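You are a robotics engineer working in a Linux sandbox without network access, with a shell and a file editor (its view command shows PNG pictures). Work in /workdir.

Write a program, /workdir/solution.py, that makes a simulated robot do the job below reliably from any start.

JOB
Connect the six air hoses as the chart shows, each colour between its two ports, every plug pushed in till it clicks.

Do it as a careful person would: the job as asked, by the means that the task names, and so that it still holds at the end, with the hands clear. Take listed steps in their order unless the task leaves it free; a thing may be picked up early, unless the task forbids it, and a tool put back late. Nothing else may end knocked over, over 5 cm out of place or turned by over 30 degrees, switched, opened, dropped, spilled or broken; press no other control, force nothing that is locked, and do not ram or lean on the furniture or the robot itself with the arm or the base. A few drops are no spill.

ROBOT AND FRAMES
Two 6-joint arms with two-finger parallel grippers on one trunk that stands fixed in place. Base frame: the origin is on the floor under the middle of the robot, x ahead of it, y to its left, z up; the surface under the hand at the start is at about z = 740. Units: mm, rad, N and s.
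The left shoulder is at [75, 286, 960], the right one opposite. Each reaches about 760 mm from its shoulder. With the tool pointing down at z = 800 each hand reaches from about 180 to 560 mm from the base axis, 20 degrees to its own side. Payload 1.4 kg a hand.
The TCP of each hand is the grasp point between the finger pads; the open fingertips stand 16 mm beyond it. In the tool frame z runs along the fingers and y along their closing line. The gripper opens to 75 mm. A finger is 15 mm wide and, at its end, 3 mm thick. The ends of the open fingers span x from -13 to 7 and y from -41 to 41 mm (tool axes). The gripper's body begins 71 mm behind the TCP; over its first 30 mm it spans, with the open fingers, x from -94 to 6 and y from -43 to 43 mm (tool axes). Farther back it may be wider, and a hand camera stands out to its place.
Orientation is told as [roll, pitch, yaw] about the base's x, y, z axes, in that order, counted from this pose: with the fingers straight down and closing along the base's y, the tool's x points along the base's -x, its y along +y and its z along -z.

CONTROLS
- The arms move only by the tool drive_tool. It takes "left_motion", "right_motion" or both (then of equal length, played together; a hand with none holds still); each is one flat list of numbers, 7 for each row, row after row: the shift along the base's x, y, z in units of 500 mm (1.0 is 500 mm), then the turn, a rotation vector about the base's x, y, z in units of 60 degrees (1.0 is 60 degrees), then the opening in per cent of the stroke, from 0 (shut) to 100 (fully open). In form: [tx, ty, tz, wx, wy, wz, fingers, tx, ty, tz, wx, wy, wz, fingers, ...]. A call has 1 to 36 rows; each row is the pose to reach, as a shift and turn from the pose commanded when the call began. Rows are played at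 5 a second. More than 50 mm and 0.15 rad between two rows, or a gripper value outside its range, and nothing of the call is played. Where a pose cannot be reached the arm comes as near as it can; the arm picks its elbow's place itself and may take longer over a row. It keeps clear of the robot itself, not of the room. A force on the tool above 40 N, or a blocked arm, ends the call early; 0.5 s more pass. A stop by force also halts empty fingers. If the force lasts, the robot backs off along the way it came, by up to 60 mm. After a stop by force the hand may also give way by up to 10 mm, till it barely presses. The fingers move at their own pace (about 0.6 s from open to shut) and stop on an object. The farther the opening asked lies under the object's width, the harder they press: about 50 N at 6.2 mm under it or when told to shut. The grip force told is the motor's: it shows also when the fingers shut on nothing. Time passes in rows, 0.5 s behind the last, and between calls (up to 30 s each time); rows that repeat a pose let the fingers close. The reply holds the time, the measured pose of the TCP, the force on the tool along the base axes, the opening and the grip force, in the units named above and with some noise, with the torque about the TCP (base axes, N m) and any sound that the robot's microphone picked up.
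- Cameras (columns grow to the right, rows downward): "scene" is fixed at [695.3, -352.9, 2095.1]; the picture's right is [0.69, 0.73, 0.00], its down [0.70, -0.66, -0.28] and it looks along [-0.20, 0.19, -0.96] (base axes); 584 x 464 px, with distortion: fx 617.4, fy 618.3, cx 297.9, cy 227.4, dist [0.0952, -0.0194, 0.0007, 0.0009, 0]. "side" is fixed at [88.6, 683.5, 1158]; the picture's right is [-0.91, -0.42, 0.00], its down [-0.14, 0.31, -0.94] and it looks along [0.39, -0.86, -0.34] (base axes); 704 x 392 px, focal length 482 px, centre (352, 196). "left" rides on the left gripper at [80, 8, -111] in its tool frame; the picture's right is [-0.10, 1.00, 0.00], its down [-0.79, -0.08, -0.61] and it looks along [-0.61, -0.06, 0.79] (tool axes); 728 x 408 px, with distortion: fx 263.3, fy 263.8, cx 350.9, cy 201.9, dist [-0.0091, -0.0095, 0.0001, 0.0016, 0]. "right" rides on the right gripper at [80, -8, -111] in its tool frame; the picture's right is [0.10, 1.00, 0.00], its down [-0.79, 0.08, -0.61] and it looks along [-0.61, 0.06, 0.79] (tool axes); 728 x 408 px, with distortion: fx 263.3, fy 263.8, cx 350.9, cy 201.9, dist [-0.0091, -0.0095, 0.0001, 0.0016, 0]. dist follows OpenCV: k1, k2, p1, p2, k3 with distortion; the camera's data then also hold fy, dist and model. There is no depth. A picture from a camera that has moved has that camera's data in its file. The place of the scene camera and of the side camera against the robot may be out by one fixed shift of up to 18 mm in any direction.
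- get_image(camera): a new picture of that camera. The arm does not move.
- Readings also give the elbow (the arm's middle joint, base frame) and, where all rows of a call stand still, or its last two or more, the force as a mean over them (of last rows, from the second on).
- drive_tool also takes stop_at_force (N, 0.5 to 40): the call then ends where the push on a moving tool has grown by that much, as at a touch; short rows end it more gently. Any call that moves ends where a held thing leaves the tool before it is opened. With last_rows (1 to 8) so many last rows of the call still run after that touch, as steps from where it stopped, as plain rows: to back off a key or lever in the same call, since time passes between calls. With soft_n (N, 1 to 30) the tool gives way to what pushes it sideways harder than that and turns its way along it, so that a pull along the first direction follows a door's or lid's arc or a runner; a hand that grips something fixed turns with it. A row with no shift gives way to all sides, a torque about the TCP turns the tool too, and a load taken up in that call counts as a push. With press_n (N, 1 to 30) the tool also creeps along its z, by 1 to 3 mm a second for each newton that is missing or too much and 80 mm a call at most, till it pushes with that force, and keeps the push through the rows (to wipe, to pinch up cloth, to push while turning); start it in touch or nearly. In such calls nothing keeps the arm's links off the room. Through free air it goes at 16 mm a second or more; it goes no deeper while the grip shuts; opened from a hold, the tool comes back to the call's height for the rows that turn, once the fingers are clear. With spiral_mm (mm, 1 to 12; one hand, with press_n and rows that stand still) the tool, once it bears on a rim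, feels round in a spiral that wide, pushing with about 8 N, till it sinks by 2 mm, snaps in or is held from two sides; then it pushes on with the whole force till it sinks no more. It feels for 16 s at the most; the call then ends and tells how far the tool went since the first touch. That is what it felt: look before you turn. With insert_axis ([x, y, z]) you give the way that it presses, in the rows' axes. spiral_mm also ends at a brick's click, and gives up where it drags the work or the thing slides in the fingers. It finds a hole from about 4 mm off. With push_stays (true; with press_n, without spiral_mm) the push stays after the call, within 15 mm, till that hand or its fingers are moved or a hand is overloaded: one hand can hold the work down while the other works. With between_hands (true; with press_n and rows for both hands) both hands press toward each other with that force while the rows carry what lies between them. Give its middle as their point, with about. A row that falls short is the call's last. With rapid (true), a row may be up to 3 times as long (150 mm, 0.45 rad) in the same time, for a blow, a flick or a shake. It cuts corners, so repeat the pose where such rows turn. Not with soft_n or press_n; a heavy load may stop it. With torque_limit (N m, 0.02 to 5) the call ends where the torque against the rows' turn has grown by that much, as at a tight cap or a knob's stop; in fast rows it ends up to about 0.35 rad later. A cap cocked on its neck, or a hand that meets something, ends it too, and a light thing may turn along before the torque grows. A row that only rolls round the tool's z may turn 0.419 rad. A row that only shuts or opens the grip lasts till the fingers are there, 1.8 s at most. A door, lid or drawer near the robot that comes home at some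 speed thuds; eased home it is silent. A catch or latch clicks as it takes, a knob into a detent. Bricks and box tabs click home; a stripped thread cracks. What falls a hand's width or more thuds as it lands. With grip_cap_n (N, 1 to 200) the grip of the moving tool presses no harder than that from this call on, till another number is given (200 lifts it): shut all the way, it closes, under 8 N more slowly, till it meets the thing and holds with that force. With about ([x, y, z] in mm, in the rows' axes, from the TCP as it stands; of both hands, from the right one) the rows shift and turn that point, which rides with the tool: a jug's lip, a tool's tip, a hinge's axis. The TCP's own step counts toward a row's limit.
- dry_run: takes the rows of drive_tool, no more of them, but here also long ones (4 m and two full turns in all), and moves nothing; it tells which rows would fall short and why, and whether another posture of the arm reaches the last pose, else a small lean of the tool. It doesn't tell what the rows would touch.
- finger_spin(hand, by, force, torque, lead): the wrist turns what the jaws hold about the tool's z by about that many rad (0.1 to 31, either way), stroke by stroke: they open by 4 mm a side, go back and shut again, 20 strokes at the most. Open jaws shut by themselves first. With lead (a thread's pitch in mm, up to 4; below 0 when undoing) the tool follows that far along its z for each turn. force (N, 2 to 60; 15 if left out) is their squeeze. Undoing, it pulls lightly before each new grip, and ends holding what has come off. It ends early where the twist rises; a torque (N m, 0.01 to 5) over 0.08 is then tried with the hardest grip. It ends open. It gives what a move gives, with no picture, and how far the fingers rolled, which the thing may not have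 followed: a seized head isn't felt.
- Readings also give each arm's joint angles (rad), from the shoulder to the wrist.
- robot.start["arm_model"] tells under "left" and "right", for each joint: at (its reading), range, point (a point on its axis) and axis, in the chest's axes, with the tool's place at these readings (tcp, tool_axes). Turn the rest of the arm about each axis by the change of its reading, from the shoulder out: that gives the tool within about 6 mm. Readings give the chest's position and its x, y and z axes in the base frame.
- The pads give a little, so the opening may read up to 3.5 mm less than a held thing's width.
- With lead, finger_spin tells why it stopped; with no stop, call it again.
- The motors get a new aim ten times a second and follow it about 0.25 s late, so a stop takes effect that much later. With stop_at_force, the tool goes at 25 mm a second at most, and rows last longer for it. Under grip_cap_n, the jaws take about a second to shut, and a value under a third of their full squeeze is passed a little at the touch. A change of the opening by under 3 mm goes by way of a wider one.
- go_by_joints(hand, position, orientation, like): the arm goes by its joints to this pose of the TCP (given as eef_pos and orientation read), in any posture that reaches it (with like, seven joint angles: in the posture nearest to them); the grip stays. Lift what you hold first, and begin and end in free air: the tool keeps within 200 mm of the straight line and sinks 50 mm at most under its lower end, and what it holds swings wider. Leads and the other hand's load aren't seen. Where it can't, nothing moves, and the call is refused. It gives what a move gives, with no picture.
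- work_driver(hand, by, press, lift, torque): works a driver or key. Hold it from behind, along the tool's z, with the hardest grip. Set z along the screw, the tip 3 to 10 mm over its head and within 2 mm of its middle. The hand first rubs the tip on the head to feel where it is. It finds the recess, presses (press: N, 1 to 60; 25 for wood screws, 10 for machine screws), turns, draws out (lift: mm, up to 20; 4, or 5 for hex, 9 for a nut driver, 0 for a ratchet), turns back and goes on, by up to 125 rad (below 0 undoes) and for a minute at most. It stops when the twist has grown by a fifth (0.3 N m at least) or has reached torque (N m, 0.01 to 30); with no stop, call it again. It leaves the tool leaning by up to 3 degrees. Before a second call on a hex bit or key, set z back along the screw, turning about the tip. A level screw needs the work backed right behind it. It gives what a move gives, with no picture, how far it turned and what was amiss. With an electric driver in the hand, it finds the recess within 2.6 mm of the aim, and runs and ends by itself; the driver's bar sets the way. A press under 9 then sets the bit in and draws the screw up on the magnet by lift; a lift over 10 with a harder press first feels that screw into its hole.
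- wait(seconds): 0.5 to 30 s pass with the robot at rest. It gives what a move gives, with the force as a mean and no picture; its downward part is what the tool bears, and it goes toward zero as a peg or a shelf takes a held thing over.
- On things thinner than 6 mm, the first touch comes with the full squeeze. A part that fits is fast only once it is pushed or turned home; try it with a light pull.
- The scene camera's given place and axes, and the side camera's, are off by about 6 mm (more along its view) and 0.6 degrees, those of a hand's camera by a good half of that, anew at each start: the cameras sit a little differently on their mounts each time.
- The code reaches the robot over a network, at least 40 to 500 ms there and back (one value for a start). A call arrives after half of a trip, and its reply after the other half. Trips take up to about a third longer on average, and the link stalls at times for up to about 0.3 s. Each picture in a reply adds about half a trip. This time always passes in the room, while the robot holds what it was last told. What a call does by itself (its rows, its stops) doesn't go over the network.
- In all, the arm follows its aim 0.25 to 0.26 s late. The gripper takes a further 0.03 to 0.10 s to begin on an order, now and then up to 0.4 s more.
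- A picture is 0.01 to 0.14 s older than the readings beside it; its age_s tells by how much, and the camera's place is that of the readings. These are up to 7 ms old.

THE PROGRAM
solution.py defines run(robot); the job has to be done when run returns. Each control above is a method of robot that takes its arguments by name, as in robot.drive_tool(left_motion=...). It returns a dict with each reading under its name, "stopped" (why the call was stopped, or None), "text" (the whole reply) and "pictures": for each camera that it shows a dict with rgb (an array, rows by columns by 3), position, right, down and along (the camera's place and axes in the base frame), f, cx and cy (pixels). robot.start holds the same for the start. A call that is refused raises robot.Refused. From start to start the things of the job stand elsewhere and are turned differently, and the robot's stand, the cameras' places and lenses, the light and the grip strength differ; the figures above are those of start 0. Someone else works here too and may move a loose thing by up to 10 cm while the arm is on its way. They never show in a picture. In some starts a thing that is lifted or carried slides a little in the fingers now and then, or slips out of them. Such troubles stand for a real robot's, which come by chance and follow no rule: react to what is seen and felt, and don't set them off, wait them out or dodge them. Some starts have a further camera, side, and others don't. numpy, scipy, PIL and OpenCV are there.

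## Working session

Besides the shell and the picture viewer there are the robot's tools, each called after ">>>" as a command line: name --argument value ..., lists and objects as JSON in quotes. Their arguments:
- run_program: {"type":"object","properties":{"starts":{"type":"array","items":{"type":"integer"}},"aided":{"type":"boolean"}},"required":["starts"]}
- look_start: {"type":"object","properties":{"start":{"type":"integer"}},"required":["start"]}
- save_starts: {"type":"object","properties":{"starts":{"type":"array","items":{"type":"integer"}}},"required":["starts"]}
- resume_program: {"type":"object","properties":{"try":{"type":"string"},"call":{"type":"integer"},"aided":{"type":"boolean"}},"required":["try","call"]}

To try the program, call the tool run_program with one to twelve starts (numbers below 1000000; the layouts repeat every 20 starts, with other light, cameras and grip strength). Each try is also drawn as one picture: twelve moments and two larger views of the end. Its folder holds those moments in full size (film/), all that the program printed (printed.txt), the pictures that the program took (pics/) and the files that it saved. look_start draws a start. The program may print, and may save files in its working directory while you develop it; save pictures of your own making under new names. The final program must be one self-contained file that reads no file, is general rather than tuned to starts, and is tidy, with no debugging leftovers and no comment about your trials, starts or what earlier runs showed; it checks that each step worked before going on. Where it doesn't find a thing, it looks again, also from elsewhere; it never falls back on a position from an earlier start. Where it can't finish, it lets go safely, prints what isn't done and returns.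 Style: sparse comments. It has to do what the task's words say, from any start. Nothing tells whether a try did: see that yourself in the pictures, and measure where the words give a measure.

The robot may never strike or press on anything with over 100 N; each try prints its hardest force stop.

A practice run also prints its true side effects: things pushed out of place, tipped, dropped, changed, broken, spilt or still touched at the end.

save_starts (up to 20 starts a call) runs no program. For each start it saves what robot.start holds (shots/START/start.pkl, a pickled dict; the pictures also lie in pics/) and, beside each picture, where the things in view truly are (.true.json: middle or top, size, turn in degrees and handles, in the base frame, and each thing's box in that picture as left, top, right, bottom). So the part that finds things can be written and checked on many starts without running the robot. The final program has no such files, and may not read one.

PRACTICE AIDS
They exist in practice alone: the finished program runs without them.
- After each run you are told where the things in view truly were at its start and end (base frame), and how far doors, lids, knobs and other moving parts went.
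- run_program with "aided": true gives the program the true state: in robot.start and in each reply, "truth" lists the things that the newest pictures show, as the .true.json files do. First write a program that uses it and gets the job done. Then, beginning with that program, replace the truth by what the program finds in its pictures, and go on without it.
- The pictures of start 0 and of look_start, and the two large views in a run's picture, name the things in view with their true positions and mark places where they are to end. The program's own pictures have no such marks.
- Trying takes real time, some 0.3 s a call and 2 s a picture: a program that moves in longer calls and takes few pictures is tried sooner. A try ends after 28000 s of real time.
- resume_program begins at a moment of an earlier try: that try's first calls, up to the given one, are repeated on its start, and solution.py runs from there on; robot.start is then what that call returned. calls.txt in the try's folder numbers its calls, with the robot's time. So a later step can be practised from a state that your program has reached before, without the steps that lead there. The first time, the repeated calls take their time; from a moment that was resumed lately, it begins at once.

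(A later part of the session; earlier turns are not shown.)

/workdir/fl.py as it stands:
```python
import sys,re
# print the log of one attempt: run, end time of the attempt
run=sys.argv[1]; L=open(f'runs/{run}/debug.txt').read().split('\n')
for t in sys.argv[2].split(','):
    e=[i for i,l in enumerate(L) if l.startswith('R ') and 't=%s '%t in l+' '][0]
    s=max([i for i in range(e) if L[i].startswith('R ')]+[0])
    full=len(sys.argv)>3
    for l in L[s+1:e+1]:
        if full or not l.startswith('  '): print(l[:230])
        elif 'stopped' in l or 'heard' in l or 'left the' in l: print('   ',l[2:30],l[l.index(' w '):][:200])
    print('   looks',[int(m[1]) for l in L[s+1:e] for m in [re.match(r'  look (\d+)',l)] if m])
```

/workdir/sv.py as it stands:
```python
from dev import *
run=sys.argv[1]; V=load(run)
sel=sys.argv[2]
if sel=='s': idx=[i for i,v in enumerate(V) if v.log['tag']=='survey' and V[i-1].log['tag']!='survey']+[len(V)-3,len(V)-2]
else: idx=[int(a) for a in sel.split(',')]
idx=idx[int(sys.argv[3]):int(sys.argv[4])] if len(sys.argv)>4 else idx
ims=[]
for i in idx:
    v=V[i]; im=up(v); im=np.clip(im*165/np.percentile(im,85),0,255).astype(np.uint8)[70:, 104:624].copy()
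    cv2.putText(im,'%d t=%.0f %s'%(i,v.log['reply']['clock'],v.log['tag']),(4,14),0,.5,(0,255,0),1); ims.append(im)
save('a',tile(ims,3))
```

```bash
cd /workdir && python fl.py 012_start40 421,458,538 full | cut -c1-220 | sed -n 1,175p
```

```text
  drive call 281 t=368.0 right at [-131.98   -8.9   158.99] [-0.55  0.36 -0.09] lag [1.99 4.39 1.09] [ 0.54 -0.37  0.06] F [-2.  -1.9 -1.2] w 0.0 38.4 {'opening': 0, 'step': 48}  
  look 96 call 282 right marks 21 tcp [-132.42   -8.27  159.48] [-0.5   0.54  0.04] slack [0.03 0.01 0.35] [0.   0.03 0.04] cpu 0.1
  drive call 283 t=369.6 right at [-232.03   17.23  173.23] [-0.88  0.94  0.25] lag [4.11 3.35 2.  ] [ 0.89 -0.93 -0.27] F [2.3 2.  0.5] w 0.0 38.7 {'opening': 0, 'step': 48}  
  look 97 call 284 right marks 15 tcp [-232.45   17.56  172.61] [-0.77  1.01  0.29] slack [-0.2   0.23 -0.08] [-0.05  0.05  0.06] cpu 0.1
  drive call 285 t=371.5 right at [-230.9   164.81  174.97] [-0.42  0.57  0.45] lag [2.99 0.77 0.13] [ 0.43 -0.56 -0.47] F [-1.1 -1.6 -0.8] w 0.0 38.4 {'opening': 0, 'step': 48}  
  look 98 call 286 right marks 23 tcp [-230.28  164.7   175.  ] [-0.3   0.51  0.19] slack [ 0.03 -0.19 -0.22] [-0.04 -0.01  0.04] cpu 0.1
  drive call 287 t=373.1 right at [-163.15  149.07  163.77] [ 0.25 -0.1  -0.41] lag [33.69 -8.62 -3.67] [-0.38 -0.03  0.43] F [-4.3 -3.8 -0.6] w 0.0 38.6 {'opening': 0, 'step': 48}  ['right hand out of reach, approached 
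  drive call 288 t=373.9 right at [-161.31  145.2   160.47] [-0.02  0.26 -0.25] lag [31.82 -4.73 -0.25] [-0.1  -0.38  0.26] F [3.  3.5 0.6] w 0.0 38.6 {'opening': 0, 'step': 48}  ['right hand out of reach, approached as 
  drive call 289 t=374.8 right at [-155.86  145.72  162.83] [ 0.68 -0.41 -0.23] lag [26.32 -5.24 -2.76] [-0.79  0.3   0.24] F [-3.6 -3.2 -0.8] w 0.0 38.5 {'opening': 0, 'step': 48}  ['right hand out of reach, approached 
  look 99 call 290 right marks 24 tcp [-155.72  147.17  163.19] [ 0.87 -0.51 -0.22] slack [-0.02  0.79  0.47] [ 0.06 -0.03  0.04] cpu 0.1
 loose [array([-95.36,  81.94,   7.  ,   1.06,   0.  ,   0.65]), array([-114.09,   90.46,    7.  ,    1.71,    0.  ,    0.64])]
 plan IN True right part [-95.36  81.94   7.     1.06   0.  ] score 0.65 cost 7.2 met 2.6 hit 0.4 in -0.0 -10 28.0 14 21 -3 False entry [0. 0. 0.]
 plan IN True right part [-114.09   90.46    7.      1.71    0.  ] score 0.64 cost 18.1 met 12.0 hit 0.4 in 1.6 -10 28.0 -14 21 3 False entry [-1.67 11.88  0.  ]
 plan IN False right part [-128.99   19.61    8.8     1.16    0.  ] score 0.00 cost 9.1 met 0.5 hit 0.0 in -0.0 -7 12 0 21 0 False entry [0. 0. 0.]
 plan IN False left part [-126.9    23.14    7.      1.12    0.  ] score 0.00 cost 9.2 met 0.6 hit 0.0 in 0.0 -7 12 0 21 0 True entry [0. 0. 0.]
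 exit [  1.25 -28.27   0.  ]
  drive call 291 t=379.9 right at [-99.45  64.48  75.87] [ 14.52 -26.27  53.41] lag [ 2.66  2.87 -0.24] [1.29 0.36 0.44] F [-0.9 -0.2  2.4] w 0.0 38.8 {'opening': 0}  
  look 100 call 292 right marks 13 tcp [-99.57  65.09  75.61] [ 14.67 -26.2   53.51] slack [-0.23  0.53  0.38] [-0.03 -0.08  0.15] cpu 0.1
 refit [-94.99  82.06   7.     1.08   0.  ] 0.58
  drive call 293 t=381.6 right at [-96.84  67.11  34.25] [ 15.8  -27.32  54.75] lag [3.27 2.94 0.1 ] [1.17 0.52 0.46] F [-0.5  0.4  1.3] w 0.0 38.6 {'step': 12}  
  drive call 294 t=382.9 right at [-96.35  67.41  33.06] [ 16.14 -27.37  54.69] lag [2.77 2.64 1.3 ] [0.95 0.31 0.35] F [-2.9 -1.2  0.2] w 21.0 0.1 {'opening': 21, 'hold': 1}  
  look 101 call 295 right marks 7 tcp [-95.28  67.86  32.32] [ 16.28 -27.33  54.69] slack [ 0.05  0.29 -0.32] [-0.03 -0.11  0.14] cpu 0.1
 refit [-94.37  81.92   7.     1.11   0.  ] 0.45
 beside [-1.08 -0.11 13.55]
  drive call 296 t=384.4 right at [-94.97  66.47  19.45] [ 15.82 -26.9   56.28] lag [2.76 3.35 0.75] [1.12 0.21 0.49] F [-1.8 -1.   1.9] w 21.0 0.1 {'step': 6.0}  
 short [-0.1  -0.8   0.66] [-1.8 -1.   1.9]
  drive call 297 t=385.7 right at [-95.05  67.25  20.25] [ 15.88 -26.9   56.51] lag [ 2.86  2.55 -0.05] [1.1  0.17 0.23] F [-4.  -1.5  0.8] w 12.3 49.7 {'opening': 0, 'hold': 1}  
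  look 102 call 298 right marks 7 tcp [-93.89  67.46  20.1 ] [ 15.95 -26.93  56.43] slack [ 0.53 -0.01 -0.39] [-0.01 -0.13  0.14] cpu 0.1
 width 12.3
 nose [-28.47   0.    30.54]
  drive call 299 t=390.1 right at [-57.52 149.29  55.79] [ -1.71 -27.42   0.74] lag [3.05 5.71 3.04] [ 1.53 -0.57  0.01] F [-4.2 -6.6  0.2] w 12.4 50.6 {'step': 25}  
  look 103 call 300 right marks 18 tcp [-56.76 147.06  56.22] [ -1.71 -27.53   0.45] slack [ 1.13 -1.54 -0.47] [-0.09 -0.26 -0.08] cpu 0.1
  drive call 301 t=391.8 right at [-48.51 153.82  57.83] [ -0.59 -27.92   0.01] lag [4.06 6.91 3.44] [ 2.05 -0.63  0.27] F [-3.  -3.9 -0.7] w 12.4 50.4 {'step': 4}  
  drive call 302 t=393.3 right at [-41.8  157.08  59.98] [  0.33 -27.89  -0.11] lag [3.39 4.89 1.81] [ 1.77 -0.7   0.2 ] F [-3.9 -5.1 -1.5] w 12.4 50.3 {'step': 3}  
  look 104 call 303 right marks 19 tcp [-42.46 157.51  60.69] [  0.45 -27.56   0.02] slack [ 0.96 -1.49  0.31] [-0.13 -0.07  0.03] cpu 0.1
 nose at [-2.8   2.42  1.54]
  drive call 304 t=396.4 right at [-33.55 150.8   59.19] [ -0.55 -27.25   0.46] lag [33.48  5.95 13.08] [ 2.56 -7.72 -2.47] F [-13.7  -3.9  -0.7] w 12.4 49.8 {'step': 4}  
 entered [ 5.74 -4.17  0.08]
  drive call 305 t=398.5 right at [-57.55 150.95  58.22] [ -1.49 -27.31   0.88] lag [4.11 4.09 0.68] [ 1.33 -0.68 -0.17] F [-3.1 -3.5  0.7] w 12.4 49.8 {'step': 12}  
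  look 105 call 306 right marks 17 tcp [-58.17 151.43  57.98] [ -1.23 -27.41   0.76] slack [ 0.6  -1.27 -0.07] [-0.04 -0.14  0.01] cpu 0.1
  drive call 307 t=400.1 right at [-46.89 153.55  60.45] [ -0.54 -27.9    0.02] lag [3.48 5.65 0.66] [ 1.81 -0.76  0.05] F [-3.5 -3.8 -0.2] w 12.4 50.2 {'step': 4}  
  drive call 308 t=401.1 right at [-42.32 155.56  59.56] [ -0.15 -28.3   -0.25] lag [3.29 5.1  1.72] [ 1.94 -0.45  0.37] F [-3.9 -5.  -0.7] w 12.4 49.1 {'step': 3}  
  look 106 call 309 right marks 19 tcp [-43.01 156.13  59.88] [ -0.02 -28.48  -0.29] slack [ 0.31 -0.91 -0.37] [-0.1  -0.34 -0.  ] cpu 0.1
 nose at [-2.84  0.57  1.35]
  drive call 310 t=404.5 right at [-33.81 151.04  61.18] [ -0.34 -26.79   0.22] lag [33.41  6.07 13.4 ] [ 2.58 -7.85 -2.24] F [-2.   5.1  2.9] w 12.4 50.2 {'step': 4}  
 entered [ 5.37 -3.99  1.75]
  drive call 311 t=406.5 right at [-58.05 151.33  56.9 ] [ -1.46 -27.2    0.94] lag [4.64 3.69 2.01] [ 1.3  -0.8  -0.26] F [-3.1 -4.8 -0.9] w 12.4 49.7 {'step': 12}  
  look 107 call 312 right marks 18 tcp [-58.46 151.47  56.71] [ -1.27 -27.15   0.95] slack [ 0.33 -0.97 -0.75] [-0.03 -0.33  0.04] cpu 0.1
  drive call 313 t=408.1 right at [-47.84 153.5   55.97] [ -0.64 -27.75   0.05] lag [4.92 5.25 2.12] [ 1.86 -1.03 -0.01] F [-2.6 -2.   0.2] w 12.4 50.1 {'step': 4}  
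  drive call 314 t=409.1 right at [-41.59 153.44  55.78] [ -0.   -28.03  -0.35] lag [3.97 6.85 2.55] [ 1.87 -0.99  0.34] F [-3.5 -3.8 -0.4] w 12.4 50.1 {'step': 3}  
  look 108 call 315 right marks 16 tcp [-42.18 153.38  56.31] [  0.04 -28.05  -0.42] slack [ 0.12 -1.2  -0.48] [-0.08 -0.36  0.02] cpu 0.1
 nose at [-2.3  -2.17 -2.48]
  drive call 316 t=412.3 right at [-28.42 151.38  57.15] [ -0.62 -28.3    0.06] lag [28.84  7.59 13.56] [ 2.73 -6.94 -1.82] F [-0.7  4.8  2.2] w 12.3 49.9 {'step': 4}  
 entered [11.13 -3.9  -1.24]
  drive call 317 t=414.8 right at [-19.64 148.55  57.21] [ -1.23 -28.51   0.17] lag [59.83  5.92 29.05] [  3.63 -14.84  -4.61] F [-21.3  -2.6   1.9] w 12.3 50.2 {'step': 5}  ['heard: snap']
 pushed [19.96 -6.99 -1.03] 23 True
  drive call 318 t=416.5 right at [-27.61 154.97  55.91] [ -0.43 -27.71   0.67] lag [4.09 7.05 2.76] [ 2.3  -1.2  -0.13] F [-4.7 -6.  -0.3] w 12.3 50.1 {'step': 15}  
  drive call 319 t=417.8 right at [-25.12 158.17  57.18] [  0.46 -28.46  -0.1 ] lag [1.59 3.85 1.26] [ 1.49 -0.46  0.23] F [0.5 0.  0.1] w 23.3 0.0 {'opening': 23, 'hold': 1}  
  drive call 320 t=419.5 right at [-92.98 156.71 135.46] [ -0.33 -27.42   0.43] lag [2.98 1.38 4.81] [ 0.7  -1.05 -0.19] F [3.9 4.7 1. ] w 23.3 0.0 {'step': 30}  
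  drive call 321 t=420.8 right at [-93.38 155.92 135.3 ] [ -0.62 -27.59   0.5 ] lag [3.38 2.18 5.01] [ 0.95 -0.87 -0.11] F [ 3.8  3.8 -0.8] w 0.0 36.3 {'opening': 0, 'hold': 1}  
R IN r cost 7.2 connect  in t=421 
   looks [96, 97, 98, 99, 100, 101, 102, 103, 104, 105, 106, 107, 108]
 loose []
 mate 0.6247475938626118 [-6.57 47.39 10.1   8.15 -0.07] 0.32173839121739534
 plan B True right part [-6.57 47.39 10.1   8.15 -0.07] score 0.32 cost 299.8 met 0.0 hit 32.0 in 66.0 -13 28.0 -14 21 -3 False entry [-7.48  4.    0.  ]
 plan B False right part [-20.97 -15.46  25.2    1.22   0.  ] score 0.00 cost 61.1 met 0.5 hit 6.5 in 2.6 -7 28.0 0 21 0 False entry [0. 0. 0.]
 exit [-62.29 -57.15   0.  ]
  drive call 344 t=444.8 left at [-209.2   445.23  263.6 ] [1.03 2.23 0.21] lag [-2.6  4.1  0.4] [ 0.4   0.12 -0.4 ] F [0.5 0.  0.2] w 0.0 35.3 {'step': 48}  
  drive call 345 t=448.1 right at [-27.11 -25.57  91.17] [ -0.68 -27.12  69.79] lag [3.16 1.64 1.15] [0.98 0.24 0.59] F [-3.5 -1.3  1.1] w 0.0 35.4 {'opening': 0}  
  look 117 call 346 right marks 10 tcp [-27.32 -22.59  91.82] [ -0.11 -26.92  69.54] slack [0.17 0.74 1.32] [-0.08 -0.02  0.02] cpu 0.1
  drive call 347 t=449.9 right at [-27.42 -23.    59.1 ] [  0.98 -28.54  69.45] lag [ 6.13  0.62 -6.58] [ 0.22 -0.4   0.61] F [-3.  -1.5 13.5] w 0.0 35.2 {'step': 12}  
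  drive call 348 t=452.4 right at [-29.15 -23.48  62.78] [  1.72 -28.52  68.94] lag [  7.93   1.12 -10.18] [ 0.01 -1.01  0.76] F [-1.2 -2.1  1.7] w 21.0 0.1 {'opening': 21, 'hold': 1}  
  look 118 call 349 right marks 6 tcp [-28.2  -24.65  62.44] [  1.98 -28.53  68.81] slack [ 0.78 -0.92  0.69] [-0.04  0.09 -0.04] cpu 0.1
  drive call 350 t=453.7 right at [-29.65 -25.67  53.04] [  1.54 -27.9   69.19] lag [ 13.45   2.86 -11.89] [-0.37 -2.31  0.89] F [-9.3 -6.  29. ] w 20.3 0.1 {'step': 6.0}  
 beside [-5.61 -1.78 17.54]
  drive call 351 t=454.8 right at [-30.84 -25.58  52.75] [  1.91 -27.49  68.99] lag [ 14.65   2.76 -11.49] [-0.1  -2.77  0.93] F [-11.   -7.2  29.5] w 22.5 0.1 {'opening': 23, 'hold': 1}  
  drive call 352 t=456.6 right at [-92.52 -25.93 136.21] [  0.9  -27.16  69.55] lag [2.48 0.31 3.83] [ 0.61  0.71 -0.07] F [ 2.9  1.  -0.4] w 23.3 0.3 {'step': 30}  
  drive call 353 t=457.9 right at [-93.01 -26.52 138.36] [  1.13 -26.93  69.45] lag [2.98 0.91 1.73] [ 0.76  0.44 -0.07] F [-2.6 -0.3  0.9] w 0.0 35.7 {'opening': 0, 'hold': 1}  
R B r cost 61.1 move MISSED  t=458 
   looks [117, 118]
  drive call 354 t=460.5 right at [-133.21    3.47  158.86] [-0.47  0.42  0.31] lag [3.15 1.46 1.22] [ 0.48 -0.42 -0.38] F [-4.  -2.5 -0.7] w 0.0 35.8 {'opening': 0, 'step': 48}  
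  look 119 call 355 right marks 22 tcp [-133.44    4.24  158.19] [-0.29  0.38  0.04] slack [ 0.35 -0.37  0.14] [ 0.07  0.01 -0.17] cpu 0.1
  drive call 356 t=462.1 right at [-233.1   27.8  171.8] [-0.84  0.88  0.33] lag [5.17 2.21 3.42] [ 0.85 -0.88 -0.34] F [1.8 1.7 0.4] w 0.0 36.0 {'opening': 0, 'step': 48}  
  look 120 call 357 right marks 17 tcp [-234.32   28.97  171.2 ] [-0.78  1.02  0.59] slack [-0.46  0.19  0.01] [0.01 0.11 0.04] cpu 0.1
  drive call 358 t=464.0 right at [-232.16  173.31  173.57] [-0.76  0.42  0.38] lag [4.23 1.7  1.56] [ 0.77 -0.42 -0.4 ] F [2.1 2.7 0.3] w 0.0 35.7 {'opening': 0, 'step': 48}  
  look 121 call 359 right marks 22 tcp [-232.4   173.4   172.87] [-0.82  0.6   0.37] slack [-0.32  0.3   0.54] [-0.04  0.14  0.04] cpu 0.1
  drive call 360 t=465.4 right at [-176.09  159.79  164.42] [-0.18  0.04 -0.24] lag [47.02 -9.93 -3.89] [-0.04 -0.27  0.29] F [-3.2 -3.7 -0.3] w 0.0 36.2 {'opening': 0, 'step': 48}  ['right hand out of reach, approached 
  drive call 361 t=466.2 right at [-168.09  162.17  163.06] [ 0.88 -0.96 -0.04] lag [ 38.6  -12.38  -3.17] [-1.01  0.81  0.06] F [-3.6 -3.8 -2.2] w 0.0 35.5 {'opening': 0, 'step': 48}  ['right hand out of reach, approach
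  drive call 362 t=467.1 right at [-164.94  158.51  161.13] [ 0.55 -0.83  0.01] lag [35.37 -8.67 -1.21] [-0.66  0.71  0.01] F [ 0.9  0.5 -0.2] w 0.0 35.7 {'opening': 0, 'step': 48}  ['right hand out of reach, approached 
  look 122 call 363 right marks 22 tcp [-164.09  159.46  160.46] [ 0.84 -0.9   0.01] slack [0.06 0.71 0.12] [0.11 0.03 0.06] cpu 0.1
 loose []
 mate 0.29104589488902377 [-12.77  90.52  43.78   6.26  -0.01] 0.6731525979433514
 plan P True right part [-12.77  90.52  43.78   6.26  -0.01] score 0.67 cost 0.5 met 0.2 hit 0.0 in 0.0 -13 28.0 0 24 0 False entry [0. 0. 0.]
 exit [-47.99   0.96   0.  ]
  drive call 364 t=470.4 right at [-32.98  86.85 112.38] [ -0.46 -26.4   -1.4 ] lag [ 5.48  4.06 -0.94] [ 0.36 -0.89  0.46] F [0.4 1.1 1.2] w 0.0 35.6 {'opening': 0}  
  look 123 call 365 right marks 24 tcp [-33.92  86.87 112.64] [ -0.36 -26.13  -1.28] slack [-0.05  0.44  0.8 ] [0.06 0.2  0.19] cpu 0.1
 refit [-13.1   90.51  43.53   6.25  -0.06] 0.75
  drive call 366 t=472.1 right at [-28.31  88.93  70.28] [ -0.77 -24.74  -1.27] lag [ 5.88  5.86 -0.6 ] [ 1.08 -0.66 -0.11] F [0.8 1.1 1.4] w 0.0 35.9 {'step': 12}  
  drive call 367 t=473.4 right at [-28.52  88.93  69.12] [ -0.66 -24.4   -1.62] lag [6.08 5.86 0.6 ] [ 0.96 -1.    0.18] F [-3.3 -3.7  0.3] w 24.0 0.0 {'opening': 24, 'hold': 1}  
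  look 124 call 368 right marks 22 tcp [-29.17  89.19  69.07] [ -0.63 -24.38  -1.63] slack [-0.23  0.59  0.72] [-0.05  0.19  0.17] cpu 0.1
 refit [-12.87  90.77  44.04   6.25  -0.03] 0.76
  drive call 369 t=474.5 right at [-30.24  90.62  67.33] [ -0.34 -25.33  -1.51] lag [8.76 6.39 3.65] [ 1.24 -2.    0.04] F [ 2.7  2.7 -0.3] w 24.0 0.0 {'step': 6.0}  
 beside [-2.72 -0.61 12.56]
  drive call 370 t=475.9 right at [-29.71  87.97  55.94] [ -0.34 -25.97  -1.84] lag [10.77  9.61  2.49] [ 1.53 -2.37  0.23] F [-3. -1.  3.] w 24.1 0.4 {'step': 6.0}  
 short [-2.18 -3.27  1.16] [-3. -1.  3.]
  drive call 371 t=476.7 right at [-29.7   88.16  56.04] [ -0.34 -25.98  -1.84] lag [10.77  9.41  1.23] [ 1.53 -2.37  0.23] F [-3.4 -1.3  1.4] w 24.1 0.5   
  drive call 372 t=478.0 right at [-30.3   89.84  56.13] [  0.06 -25.8   -1.96] lag [11.37  7.71  1.13] [ 1.17 -2.53  0.15] F [-4.  -0.2  1.4] w 12.5 49.7 {'opening': 0, 'hold': 1}  
  look 125 call 373 right marks 17 tcp [-31.02  89.92  56.1 ] [  0.26 -25.96  -1.95] slack [-0.75  0.38  0.24] [-0.    0.05  0.17] cpu 0.1
 width 12.5
 nose [-34.12   0.    29.9 ]
  drive call 374 t=480.8 right at [-64.53  84.35  55.84] [ -0.56 -27.28  -0.63] lag [ 5.44  5.7  -0.18] [ 0.47 -0.75  0.89] F [-2.3 -0.4  0.4] w 12.3 49.9 {'step': 25}  ['heard: pop']
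  look 126 call 375 right marks 19 tcp [-64.28  84.72  56.04] [ -0.4  -27.39  -0.72] slack [-0.38  0.34 -0.04] [ 0.   -0.07  0.16] cpu 0.1
  drive call 376 t=482.5 right at [-50.97  90.98  54.62] [ -0.01 -27.92   0.26] lag [4.1  4.7  0.11] [ 0.51 -0.77  0.63] F [-1.5 -0.5  0.3] w 12.3 50.4 {'step': 4}  
  drive call 377 t=483.6 right at [-47.19  90.92  56.52] [  0.22 -28.14   0.15] lag [ 4.11  3.83 -1.14] [ 0.31 -0.63  0.37] F [-2.8 -1.6 -1. ] w 12.3 50.2 {'step': 3}  
  look 127 call 378 right marks 18 tcp [-47.85  91.24  56.45] [  0.27 -28.31   0.13] slack [-0.38  0.55 -0.56] [ 0.01 -0.24  0.15] cpu 0.1
 nose at [-2.79  1.39  1.24]
  drive call 379 t=486.8 right at [-38.93  87.1   55.49] [ -0.55 -26.98   0.11] lag [34.1   5.63 11.55] [ 1.2  -7.86 -1.74] F [-11.1  -1.8   0.7] w 12.3 50.1 {'step': 4}  
 entered [ 5.04 -3.11 -0.67]
  drive call 380 t=488.9 right at [-62.28  84.82  55.2 ] [ -0.51 -27.27   0.01] lag [4.16 5.22 0.42] [ 0.46 -0.73  0.22] F [-4.  -3.7  0.4] w 12.4 50.4 {'step': 12}  
  look 128 call 381 right marks 18 tcp [-62.7   84.93  55.23] [ -0.42 -27.23  -0.04] slack [-0.81  0.41 -0.67] [-0.02 -0.26  0.17] cpu 0.1
  drive call 382 t=490.7 right at [-53.46  90.02  58.08] [ -0.16 -27.62  -0.11] lag [ 5.41  5.23 -0.4 ] [ 0.59 -1.1   0.41] F [-2.3 -2.4  0.1] w 12.4 50.4 {'step': 4}  
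  drive call 383 t=491.9 right at [-46.25  90.64  56.36] [  0.02 -28.    -0.11] lag [4.4  4.61 0.59] [ 0.58 -1.08  0.51] F [ 2.1  3.5 -0.3] w 12.4 49.9 {'step': 3}  
  look 129 call 384 right marks 17 tcp [-47.04  90.11  55.45] [  0.1  -27.94  -0.21] slack [-0.65  0.35 -0.98] [-0.04 -0.26  0.17] cpu 0.1
 nose at [-1.92  0.47  0.68]
  drive call 385 t=495.1 right at [-38.59  86.21  58.71] [ -0.44 -27.23  -0.07] lag [34.12  7.32 12.13] [ 1.35 -8.07 -1.43] F [-4.1  4.2  3.1] w 12.4 50.1 {'step': 4}  
 entered [ 5.43 -4.08  2.75]
  drive call 386 t=497.1 right at [-62.44  86.28  55.95] [ -0.46 -27.48   0.  ] lag [ 4.33  3.74 -0.34] [ 0.41 -0.54  0.21] F [-3.3 -2.7 -0.1] w 12.4 49.9 {'step': 12}  
  look 130 call 387 right marks 19 tcp [-62.7   86.3   56.18] [ -0.35 -27.45  -0.15] slack [-0.64  0.47 -0.83] [-0.05 -0.3   0.13] cpu 0.1
  drive call 388 t=498.7 right at [-53.29  89.44  53.4 ] [ -0.2  -27.73  -0.25] lag [ 5.35  4.31 -0.85] [ 0.58 -0.79  0.55] F [-4.2 -2.9  0.5] w 12.4 49.7 {'step': 4}  
  drive call 389 t=500.0 right at [-47.16  90.35  52.32] [  0.21 -27.94  -0.36] lag [ 5.27  3.97 -0.17] [ 0.41 -0.83  0.81] F [-2.1 -1.4 -0.5] w 12.4 50.1 {'step': 3}  
  look 131 call 390 right marks 17 tcp [-47.66  90.76  52.77] [  0.45 -27.93  -0.5 ] slack [-0.73  0.56 -0.52] [ 0.01 -0.27  0.1 ] cpu 0.1
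 nose at [-3.14  0.28 -2.85]
  drive call 391 t=503.3 right at [-38.9   87.5   54.47] [ -0.48 -26.72   0.45] lag [35.43  5.44 11.28] [ 1.25 -8.32 -1.65] F [-13.   -1.2   1. ] w 12.3 50.0 {'step': 4}  
 entered [ 5.02 -2.4  -1.88]
  drive call 392 t=505.4 right at [-62.83  85.94  55.19] [ -0.23 -27.08  -0.16] lag [4.72 4.1  0.45] [ 0.2  -0.93  0.25] F [-1.1 -0.5 -1. ] w 12.4 49.9 {'step': 12}  
  look 132 call 393 right marks 18 tcp [-63.    85.66  54.62] [ -0.05 -27.12  -0.18] slack [-0.47  0.04 -1.34] [ 0.02 -0.33  0.06] cpu 0.1
  drive call 394 t=507.4 right at [-53.95  92.6   54.13] [ -0.29 -27.71  -0.07] lag [6.46 3.66 1.36] [ 0.44 -1.21  0.46] F [ 3.7  2.9 -1.1] w 12.4 49.4 {'step': 4}  
  drive call 395 t=508.6 right at [-46.62  91.49  56.69] [  0.12 -28.14  -0.12] lag [ 5.85  4.46 -0.19] [ 0.35 -1.05  0.53] F [-0.3  1.2  0.4] w 12.4 49.8 {'step': 3}  
  look 133 call 396 right marks 19 tcp [-47.13  92.26  57.1 ] [  0.16 -28.03  -0.07] slack [-0.58  0.56 -0.79] [-0.01 -0.24  0.14] cpu 0.1
 nose at [-2.67  2.18  1.74]
  drive call 397 t=511.8 right at [-38.88  89.77  55.87] [ -0.57 -26.88   0.39] lag [35.8   5.71 11.99] [ 1.26 -8.38 -1.84] F [-13.4  -1.7   0.1] w 12.3 49.8 {'step': 4}  
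 entered [ 5.07 -0.23 -0.36]
  drive call 398 t=513.9 right at [-64.02  84.81  54.11] [ -0.53 -27.18  -0.05] lag [5.92 5.22 1.6 ] [ 0.47 -0.83  0.29] F [-0.9  0.1 -1.2] w 12.4 49.6 {'step': 12}  
  look 134 call 399 right marks 18 tcp [-64.31  84.64  53.71] [ -0.43 -27.29  -0.1 ] slack [-0.75  0.26 -1.29] [-0.05 -0.31  0.16] cpu 0.1
  drive call 400 t=515.6 right at [-52.32  88.16  55.83] [ -0.18 -27.68  -0.11] lag [5.98 4.92 0.75] [ 0.64 -1.13  0.48] F [-3.1 -1.2 -0.1] w 12.4 50.6 {'step': 4}  
  drive call 401 t=516.7 right at [-46.18  87.61  55.79] [  0.23 -27.88  -0.11] lag [4.93 5.16 0.19] [ 0.45 -1.22  0.47] F [-3.5 -1.1 -0.8] w 12.4 50.0 {'step': 3}  
  look 135 call 402 right marks 18 tcp [-46.69  87.84  56.53] [  0.39 -27.83  -0.25] slack [-0.72  0.63 -0.77] [ 0.   -0.29  0.12] cpu 0.1
 nose at [-2.02 -2.01  0.84]
  drive call 403 t=519.9 right at [-39.18  86.16  56.92] [ -0.43 -27.34   0.2 ] lag [35.33  5.73 11.25] [ 1.21 -8.13 -1.71] F [-8.8  0.3  1.9] w 12.4 50.3 {'step': 4}  
 entered [ 4.86 -3.91  1.04]
  drive call 404 t=521.9 right at [-62.71  86.06  55.59] [ -0.11 -27.    -0.03] lag [4.6  3.97 0.06] [ 0.1  -1.01  0.06] F [-5.4 -3.6 -0.8] w 12.4 49.5 {'step': 12}  
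  look 136 call 405 right marks 18 tcp [-62.15  85.12  56.23] [ -0.   -27.1   -0.16] slack [-0.1  -0.64 -0.99] [-0.01 -0.34 -0.02] cpu 0.1
  drive call 406 t=523.7 right at [-52.72  90.48  60.26] [ -0.31 -27.84  -0.13] lag [5.14 3.51 0.28] [ 0.36 -1.16  0.36] F [-4.3 -1.6 -0.3] w 12.4 50.0 {'step': 4}  
  drive call 407 t=524.7 right at [-47.37  90.13  60.71] [ -0.19 -28.22  -0.02] lag [5.29 3.43 0.3 ] [ 0.54 -0.92  0.47] F [-3.9 -2.1 -0.3] w 12.4 50.0 {'step': 3}  
  look 137 call 408 right marks 20 tcp [-48.46  91.67  61.2 ] [ -0.1  -28.02   0.03] slack [-0.52  0.62 -0.29] [ 0.02 -0.14  0.13] cpu 0.1
 nose at [-3.88  1.78  5.69]
  drive call 409 t=528.1 right at [-34.46  88.02  61.1 ] [  0.22 -27.81  -0.2 ] lag [30.59  4.29 12.41] [ 0.76 -7.28 -1.7 ] F [-3.3  3.3 -1.2] w 12.3 50.3 {'step': 4}  
 entered [ 9.67 -2.01  5.57]
  drive call 410 t=530.6 right at [-28.28  85.43  61.1 ] [ -0.62 -27.16   0.19] lag [63.83  4.78 29.1 ] [  1.96 -16.06  -4.42] F [-22.3  -1.3   1. ] w 12.3 49.7 {'step': 5}  
 pushed [15.73 -4.75  5.07] 23 False
  drive call 411 t=531.8 right at [-24.14  85.05  60.51] [ -0.5  -28.07   0.09] lag [73.27  4.34 35.39] [  2.04 -18.32  -5.26] F [-25.6  -0.7   0.5] w 12.3 49.6 {'step': 5}  ['heard: snap']
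 pushed [20.04 -5.14  5.19] 28 True
  drive call 412 t=533.7 right at [-31.41  90.8   59.19] [  0.46 -27.85   0.09] lag [4.38 2.76 1.63] [ 0.17 -1.01  0.14] F [-0.2 -0.5 -3.2] w 12.3 49.9 {'step': 15}  
  drive call 413 t=534.9 right at [-32.39  90.02  59.56] [  0.29 -27.57   0.08] lag [5.38 3.56 1.33] [ 0.32 -1.3   0.22] F [-1.3 -0.9 -0.7] w 23.3 0.0 {'opening': 23, 'hold': 1}  
  drive call 414 t=536.4 right at [-94.99  84.98 137.51] [ -0.45 -26.65   0.52] lag [5.01 5.02 2.82] [ 0.67 -0.92 -0.11] F [3.  2.1 1. ] w 23.3 0.1 {'step': 30}  
  drive call 415 t=537.6 right at [-95.18  84.29 137.83] [ -0.56 -26.59   0.4 ] lag [5.21 5.72 2.52] [ 0.77 -0.98  0.06] F [ 1.4  1.6 -0.5] w 0.0 35.9 {'opening': 0, 'hold': 1}  
R P r cost 0.5 connect  in t=538 POP
   looks [119, 120, 121, 122, 123, 124, 125, 126, 127, 128, 129, 130, 131, 132, 133, 134, 135, 136, 137]
```

```bash
cd /workdir && sed -n 470,497p runs/012_start40/debug.txt | cut -c1-200; cat dev.py; python sv.py 012_start40 109,110,111,112,113,114,115,116,121
```

```text
  drive call 322 t=423.4 right at [-212.15 -252.02  259.51] [-1.1   2.13 -0.66] lag [1.4 1.2 3.4] [ 1.03 -0.63  0.11] F [-1.7  0.3 -1.6] w 0.0 35.1 {'step': 48}  
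  drive call 323 t=425.3 left at [-129.68  211.95  161.61] [ 0.4  -0.09 -0.31] lag [-0.16  0.69 -1.75] [-0.39  0.11  0.36] F [-3.1  2.4 -0.7] w 0.0 35.6 {'opening': 0, 'step': 48}  
  look 109 call 324 left marks 24 tcp [-129.34  211.33  162.03] [ 0.25 -0.1  -0.29] slack [ 0.12 -0.52  0.26] [-0.01 -0.03 -0.06] cpu 0.1
  drive call 325 t=426.9 left at [-228.01  186.99  175.16] [0.07 0.18 0.11] lag [ 0.09  0.62 -0.15] [-0.06 -0.19 -0.09] F [ 2.6 -1.7  1. ] w 0.0 35.5 {'opening': 0, 'step': 48}  
  look 110 call 326 left marks 20 tcp [-228.62  187.13  174.16] [ 0.18  0.23 -0.05] slack [-0.29 -0.33 -0.69] [ 0.1   0.07 -0.13] cpu 0.1
  drive call 327 t=428.8 left at [-228.25   41.32  175.61] [-0.24 -0.01 -0.21] lag [ 0.33  1.27 -0.73] [0.24 0.02 0.26] F [-3.6  3.8 -1. ] w 0.0 35.6 {'opening': 0, 'step': 48}  
  look 111 call 328 left marks 15 tcp [-228.44   40.98  176.32] [-0.29 -0.18 -0.2 ] slack [-0.37 -0.35 -0.03] [ 0.07  0.02 -0.15] cpu 0.1
  drive call 329 t=430.4 left at [-143.16   57.62  162.57] [-1.26 -1.46  0.01] lag [14.51  8.99 -1.02] [ 1.33  1.32 -0.34] F [-4.3  3.2 -1.4] w 0.0 35.3 {'opening': 0, 'step': 48}  ['left hand out of 
  drive call 330 t=431.3 left at [-141.79   59.8   161.83] [-1.15 -1.44 -0.05] lag [13.09  6.84 -0.26] [ 1.22  1.32 -0.25] F [-2.6  1.7 -1.8] w 0.0 35.8 {'opening': 0, 'step': 48}  ['left hand out of 
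  drive call 331 t=432.1 left at [-141.44   63.48  159.89] [-0.75 -0.97  0.01] lag [12.69  3.13  1.84] [ 0.82  0.86 -0.32] F [ 3.3 -3.5  0.8] w 0.0 35.2 {'opening': 0, 'step': 48}  ['left hand out of 
  look 112 call 332 left marks 21 tcp [-141.58   62.89  159.23] [-0.88 -1.   -0.02] slack [-0.3  -0.74 -0.72] [-0.05  0.05 -0.09] cpu 0.1
 loose []
 mate 0.8747383432032542 [-20.67  52.57  25.27   8.07   0.06] 0.05352774331435294
  drive call 333 t=434.3 left at [-134.95   70.09  159.94] [-0.89 -0.94  0.06] lag [26.62 16.69  1.93] [ 1.01  0.72 -0.4 ] F [ 2.9 -1.9  0. ] w 0.0 35.8 {'opening': 0, 'step': 48}  ['left hand out of 
  drive call 334 t=435.1 left at [-131.5    73.24  160.7 ] [-1.13 -1.26  0.06] lag [23.05 13.56  1.  ] [ 1.24  1.06 -0.37] F [-3.   3.4 -2. ] w 0.0 35.5 {'opening': 0, 'step': 48}  ['left hand out of 
  drive call 335 t=436.0 left at [-127.27   74.11  161.39] [-1.43 -1.69  0.12] lag [18.72 12.67  0.15] [ 1.52  1.53 -0.41] F [ 0.9 -0.6  0.2] w 0.0 35.5 {'opening': 0, 'step': 48}  ['left hand out of 
  look 113 call 336 left marks 22 tcp [-127.23   74.17  161.5 ] [-1.42 -1.89  0.  ] slack [-0.44 -0.86 -0.18] [-0.08 -0.09 -0.1 ] cpu 0.1
  drive call 337 t=437.5 left at [-213.24  119.52  175.7 ] [ 1.48  1.63 -0.68] lag [ 5.44 -6.98 -0.1 ] [-1.49 -1.61  0.7 ] F [ 3.8 -2.7  0.6] w 0.0 35.6 {'opening': 0, 'step': 48}  
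  drive call 338 t=438.4 left at [-208.65  113.81  173.38] [0.17 0.34 0.18] lag [ 0.63 -1.22  1.66] [-0.17 -0.34 -0.17] F [ 0.5 -0.1  0.2] w 0.0 35.7 {'opening': 0, 'step': 48}  
  look 114 call 339 left marks 20 tcp [-208.02  116.41  172.57] [0.42 0.28 0.33] slack [ 0.51  1.   -1.05] [ 0.13 -0.02  0.11] cpu 0.1
  drive call 340 t=439.9 left at [-210.25  256.39  173.61] [0.18 0.27 0.59] lag [2.2  1.25 1.47] [-0.15 -0.32 -0.63] F [ 2.5 -1.5  0.2] w 0.0 35.6 {'opening': 0, 'step': 48}  
  look 115 call 341 left marks 23 tcp [-210.24  256.07  173.76] [0.18 0.29 0.55] slack [ 0.25  0.37 -0.72] [0.06 0.03 0.07] cpu 0.1
  drive call 342 t=441.5 left at [-109.77  232.12  159.24] [-0.11 -0.24  0.32] lag [-0.28  0.49  0.67] [ 0.11  0.23 -0.33] F [-4.9  1.8 -1.2] w 0.0 35.4 {'opening': 0, 'step': 48}  
  look 116 call 343 left marks 22 tcp [-108.85  230.57  160.2 ] [-0.21 -0.27  0.12] slack [ 0.19 -0.6   1.14] [-0.01  0.08 -0.12] cpu 0.1
R bare P
 loose []
 mate 0.6247475938626118 [-6.57 47.39 10.1   8.15 -0.07] 0.32173839121739534
 plan B True right part [-6.57 47.39 10.1   8.15 -0.07] score 0.32 cost 299.8 met 0.0 hit 32.0 in 66.0 -13 28.0 -14 21 -3 False entry [-7.48  4.    0.  ]
import glob, pickle, time, json, sys
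for f in sorted(glob.glob('/workdir/src/*.py')): exec(compile(open(f).read(), f, 'exec'))
np.set_printoptions(precision=2,suppress=True,linewidth=180)
def save(name, im, k=1):
    im=np.clip(im,0,255).astype(np.uint8)
    if k!=1: im=cv2.resize(im,None,fx=k,fy=k,interpolation=cv2.INTER_CUBIC if k>1 else cv2.INTER_AREA)
    cv2.imwrite('/workdir/v/'+name+'.png', im[:,:,::-1] if im.ndim==3 else im)
def tile(ims,n):
    h=max(i.shape[0] for i in ims); w=max(i.shape[1] for i in ims)
    ims=[np.pad(i,((0,h-i.shape[0]),(0,w-i.shape[1]),(0,0))) for i in ims]
    while len(ims)%n: ims.append(np.zeros_like(ims[0]))
    return np.vstack([np.hstack(ims[i:i+n]) for i in range(0,len(ims),n)])
class Lazy(View):
    def __getattr__(s,k):
        if k!='rgb': raise AttributeError(k)
        s.rgb=cv2.imdecode(s.log['rgb'],1).astype(np.float32); return s.rgb
def load(run):
    f=open(f'/workdir/runs/{run}/log.pkl','rb'); L=[]; out=[]
    try:
        while True: L.append(pickle.load(f))
    except Exception: pass
    if isinstance(L[0],list): L=L[0]
    for l in L:
        v=Lazy.__new__(Lazy); v.__dict__.update(l['view']); v.log=l; out.append(v)
    return out
def up(v): return np.ascontiguousarray(v.rgb[::-1,::-1])
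def draw(v,plugs,k=2):
    im=cv2.resize(np.clip(v.rgb,0,255).astype(np.uint8),None,fx=k,fy=k,interpolation=cv2.INTER_CUBIC)
    T=[]
    for p in plugs:
        u=(v.project(p.at(np.array([-TAIL,0,NOSE])))+.5)*k-.5; u=[tuple(int(round(a)) for a in b) for b in u]
        cv2.line(im,u[0],u[2],(0,255,0),1); cv2.circle(im,u[2],2,(255,0,255),-1); T.append((u[1],'%.2f'%p.score))
    im=np.ascontiguousarray(im[::-1,::-1])
    for u,t in T: cv2.putText(im,t,(im.shape[1]-u[0]+8,im.shape[0]-u[1]),0,.45,(255,255,255))
    return im
def truth_plugs(T):
    out=[]
    for t in (T['things'] if isinstance(T,dict) else T):
        if 'plug' in t['name']:
            yaw=np.radians(t['yaw']+90); tl=np.radians(t['tilt']); a=np.array([np.cos(yaw)*np.sin(tl),np.sin(yaw)*np.sin(tl),np.cos(tl)])
            out.append((t['name'].split()[0],np.array(t['centre']),a))
    return out
def origin_of(V):
    "rack origin in the base frame from seated plugs"
    P=np.array([c for v in V[-8:] for n,c,a in truth_plugs(v.log['truth']) if abs(c[2]-785)<1.1 and abs(a[0])>.99])
    best=max((sum(min(abs(c[1]-y0-p) for p in PORTS.values())<1.6 for c in P),y0) for y0 in [c[1]-p for c in P for p in PORTS.values() if abs(c[1]-p)<115])
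    d=[c[1]-min(PORTS.values(),key=lambda p:abs(c[1]-best[1]-p)) for c in P]
    return np.array([np.median(P[:,0])+11.3,np.median(d),740])
def held_truth(v,org):
    T=v.log['truth']
    if not T: return None
    c=[(np.linalg.norm(c-org-v.tcp),n,c-org,a) for n,c,a in truth_plugs(T)]
    if not c: return None
    d,n,c,a=min(c,key=lambda x:x[0])
    if d>25: return None
    if a@v.axes[:,0]>0: a=-a
    mid=c-3.3*a
    return n,v.axes.T@(mid-v.tcp),v.axes.T@a
```

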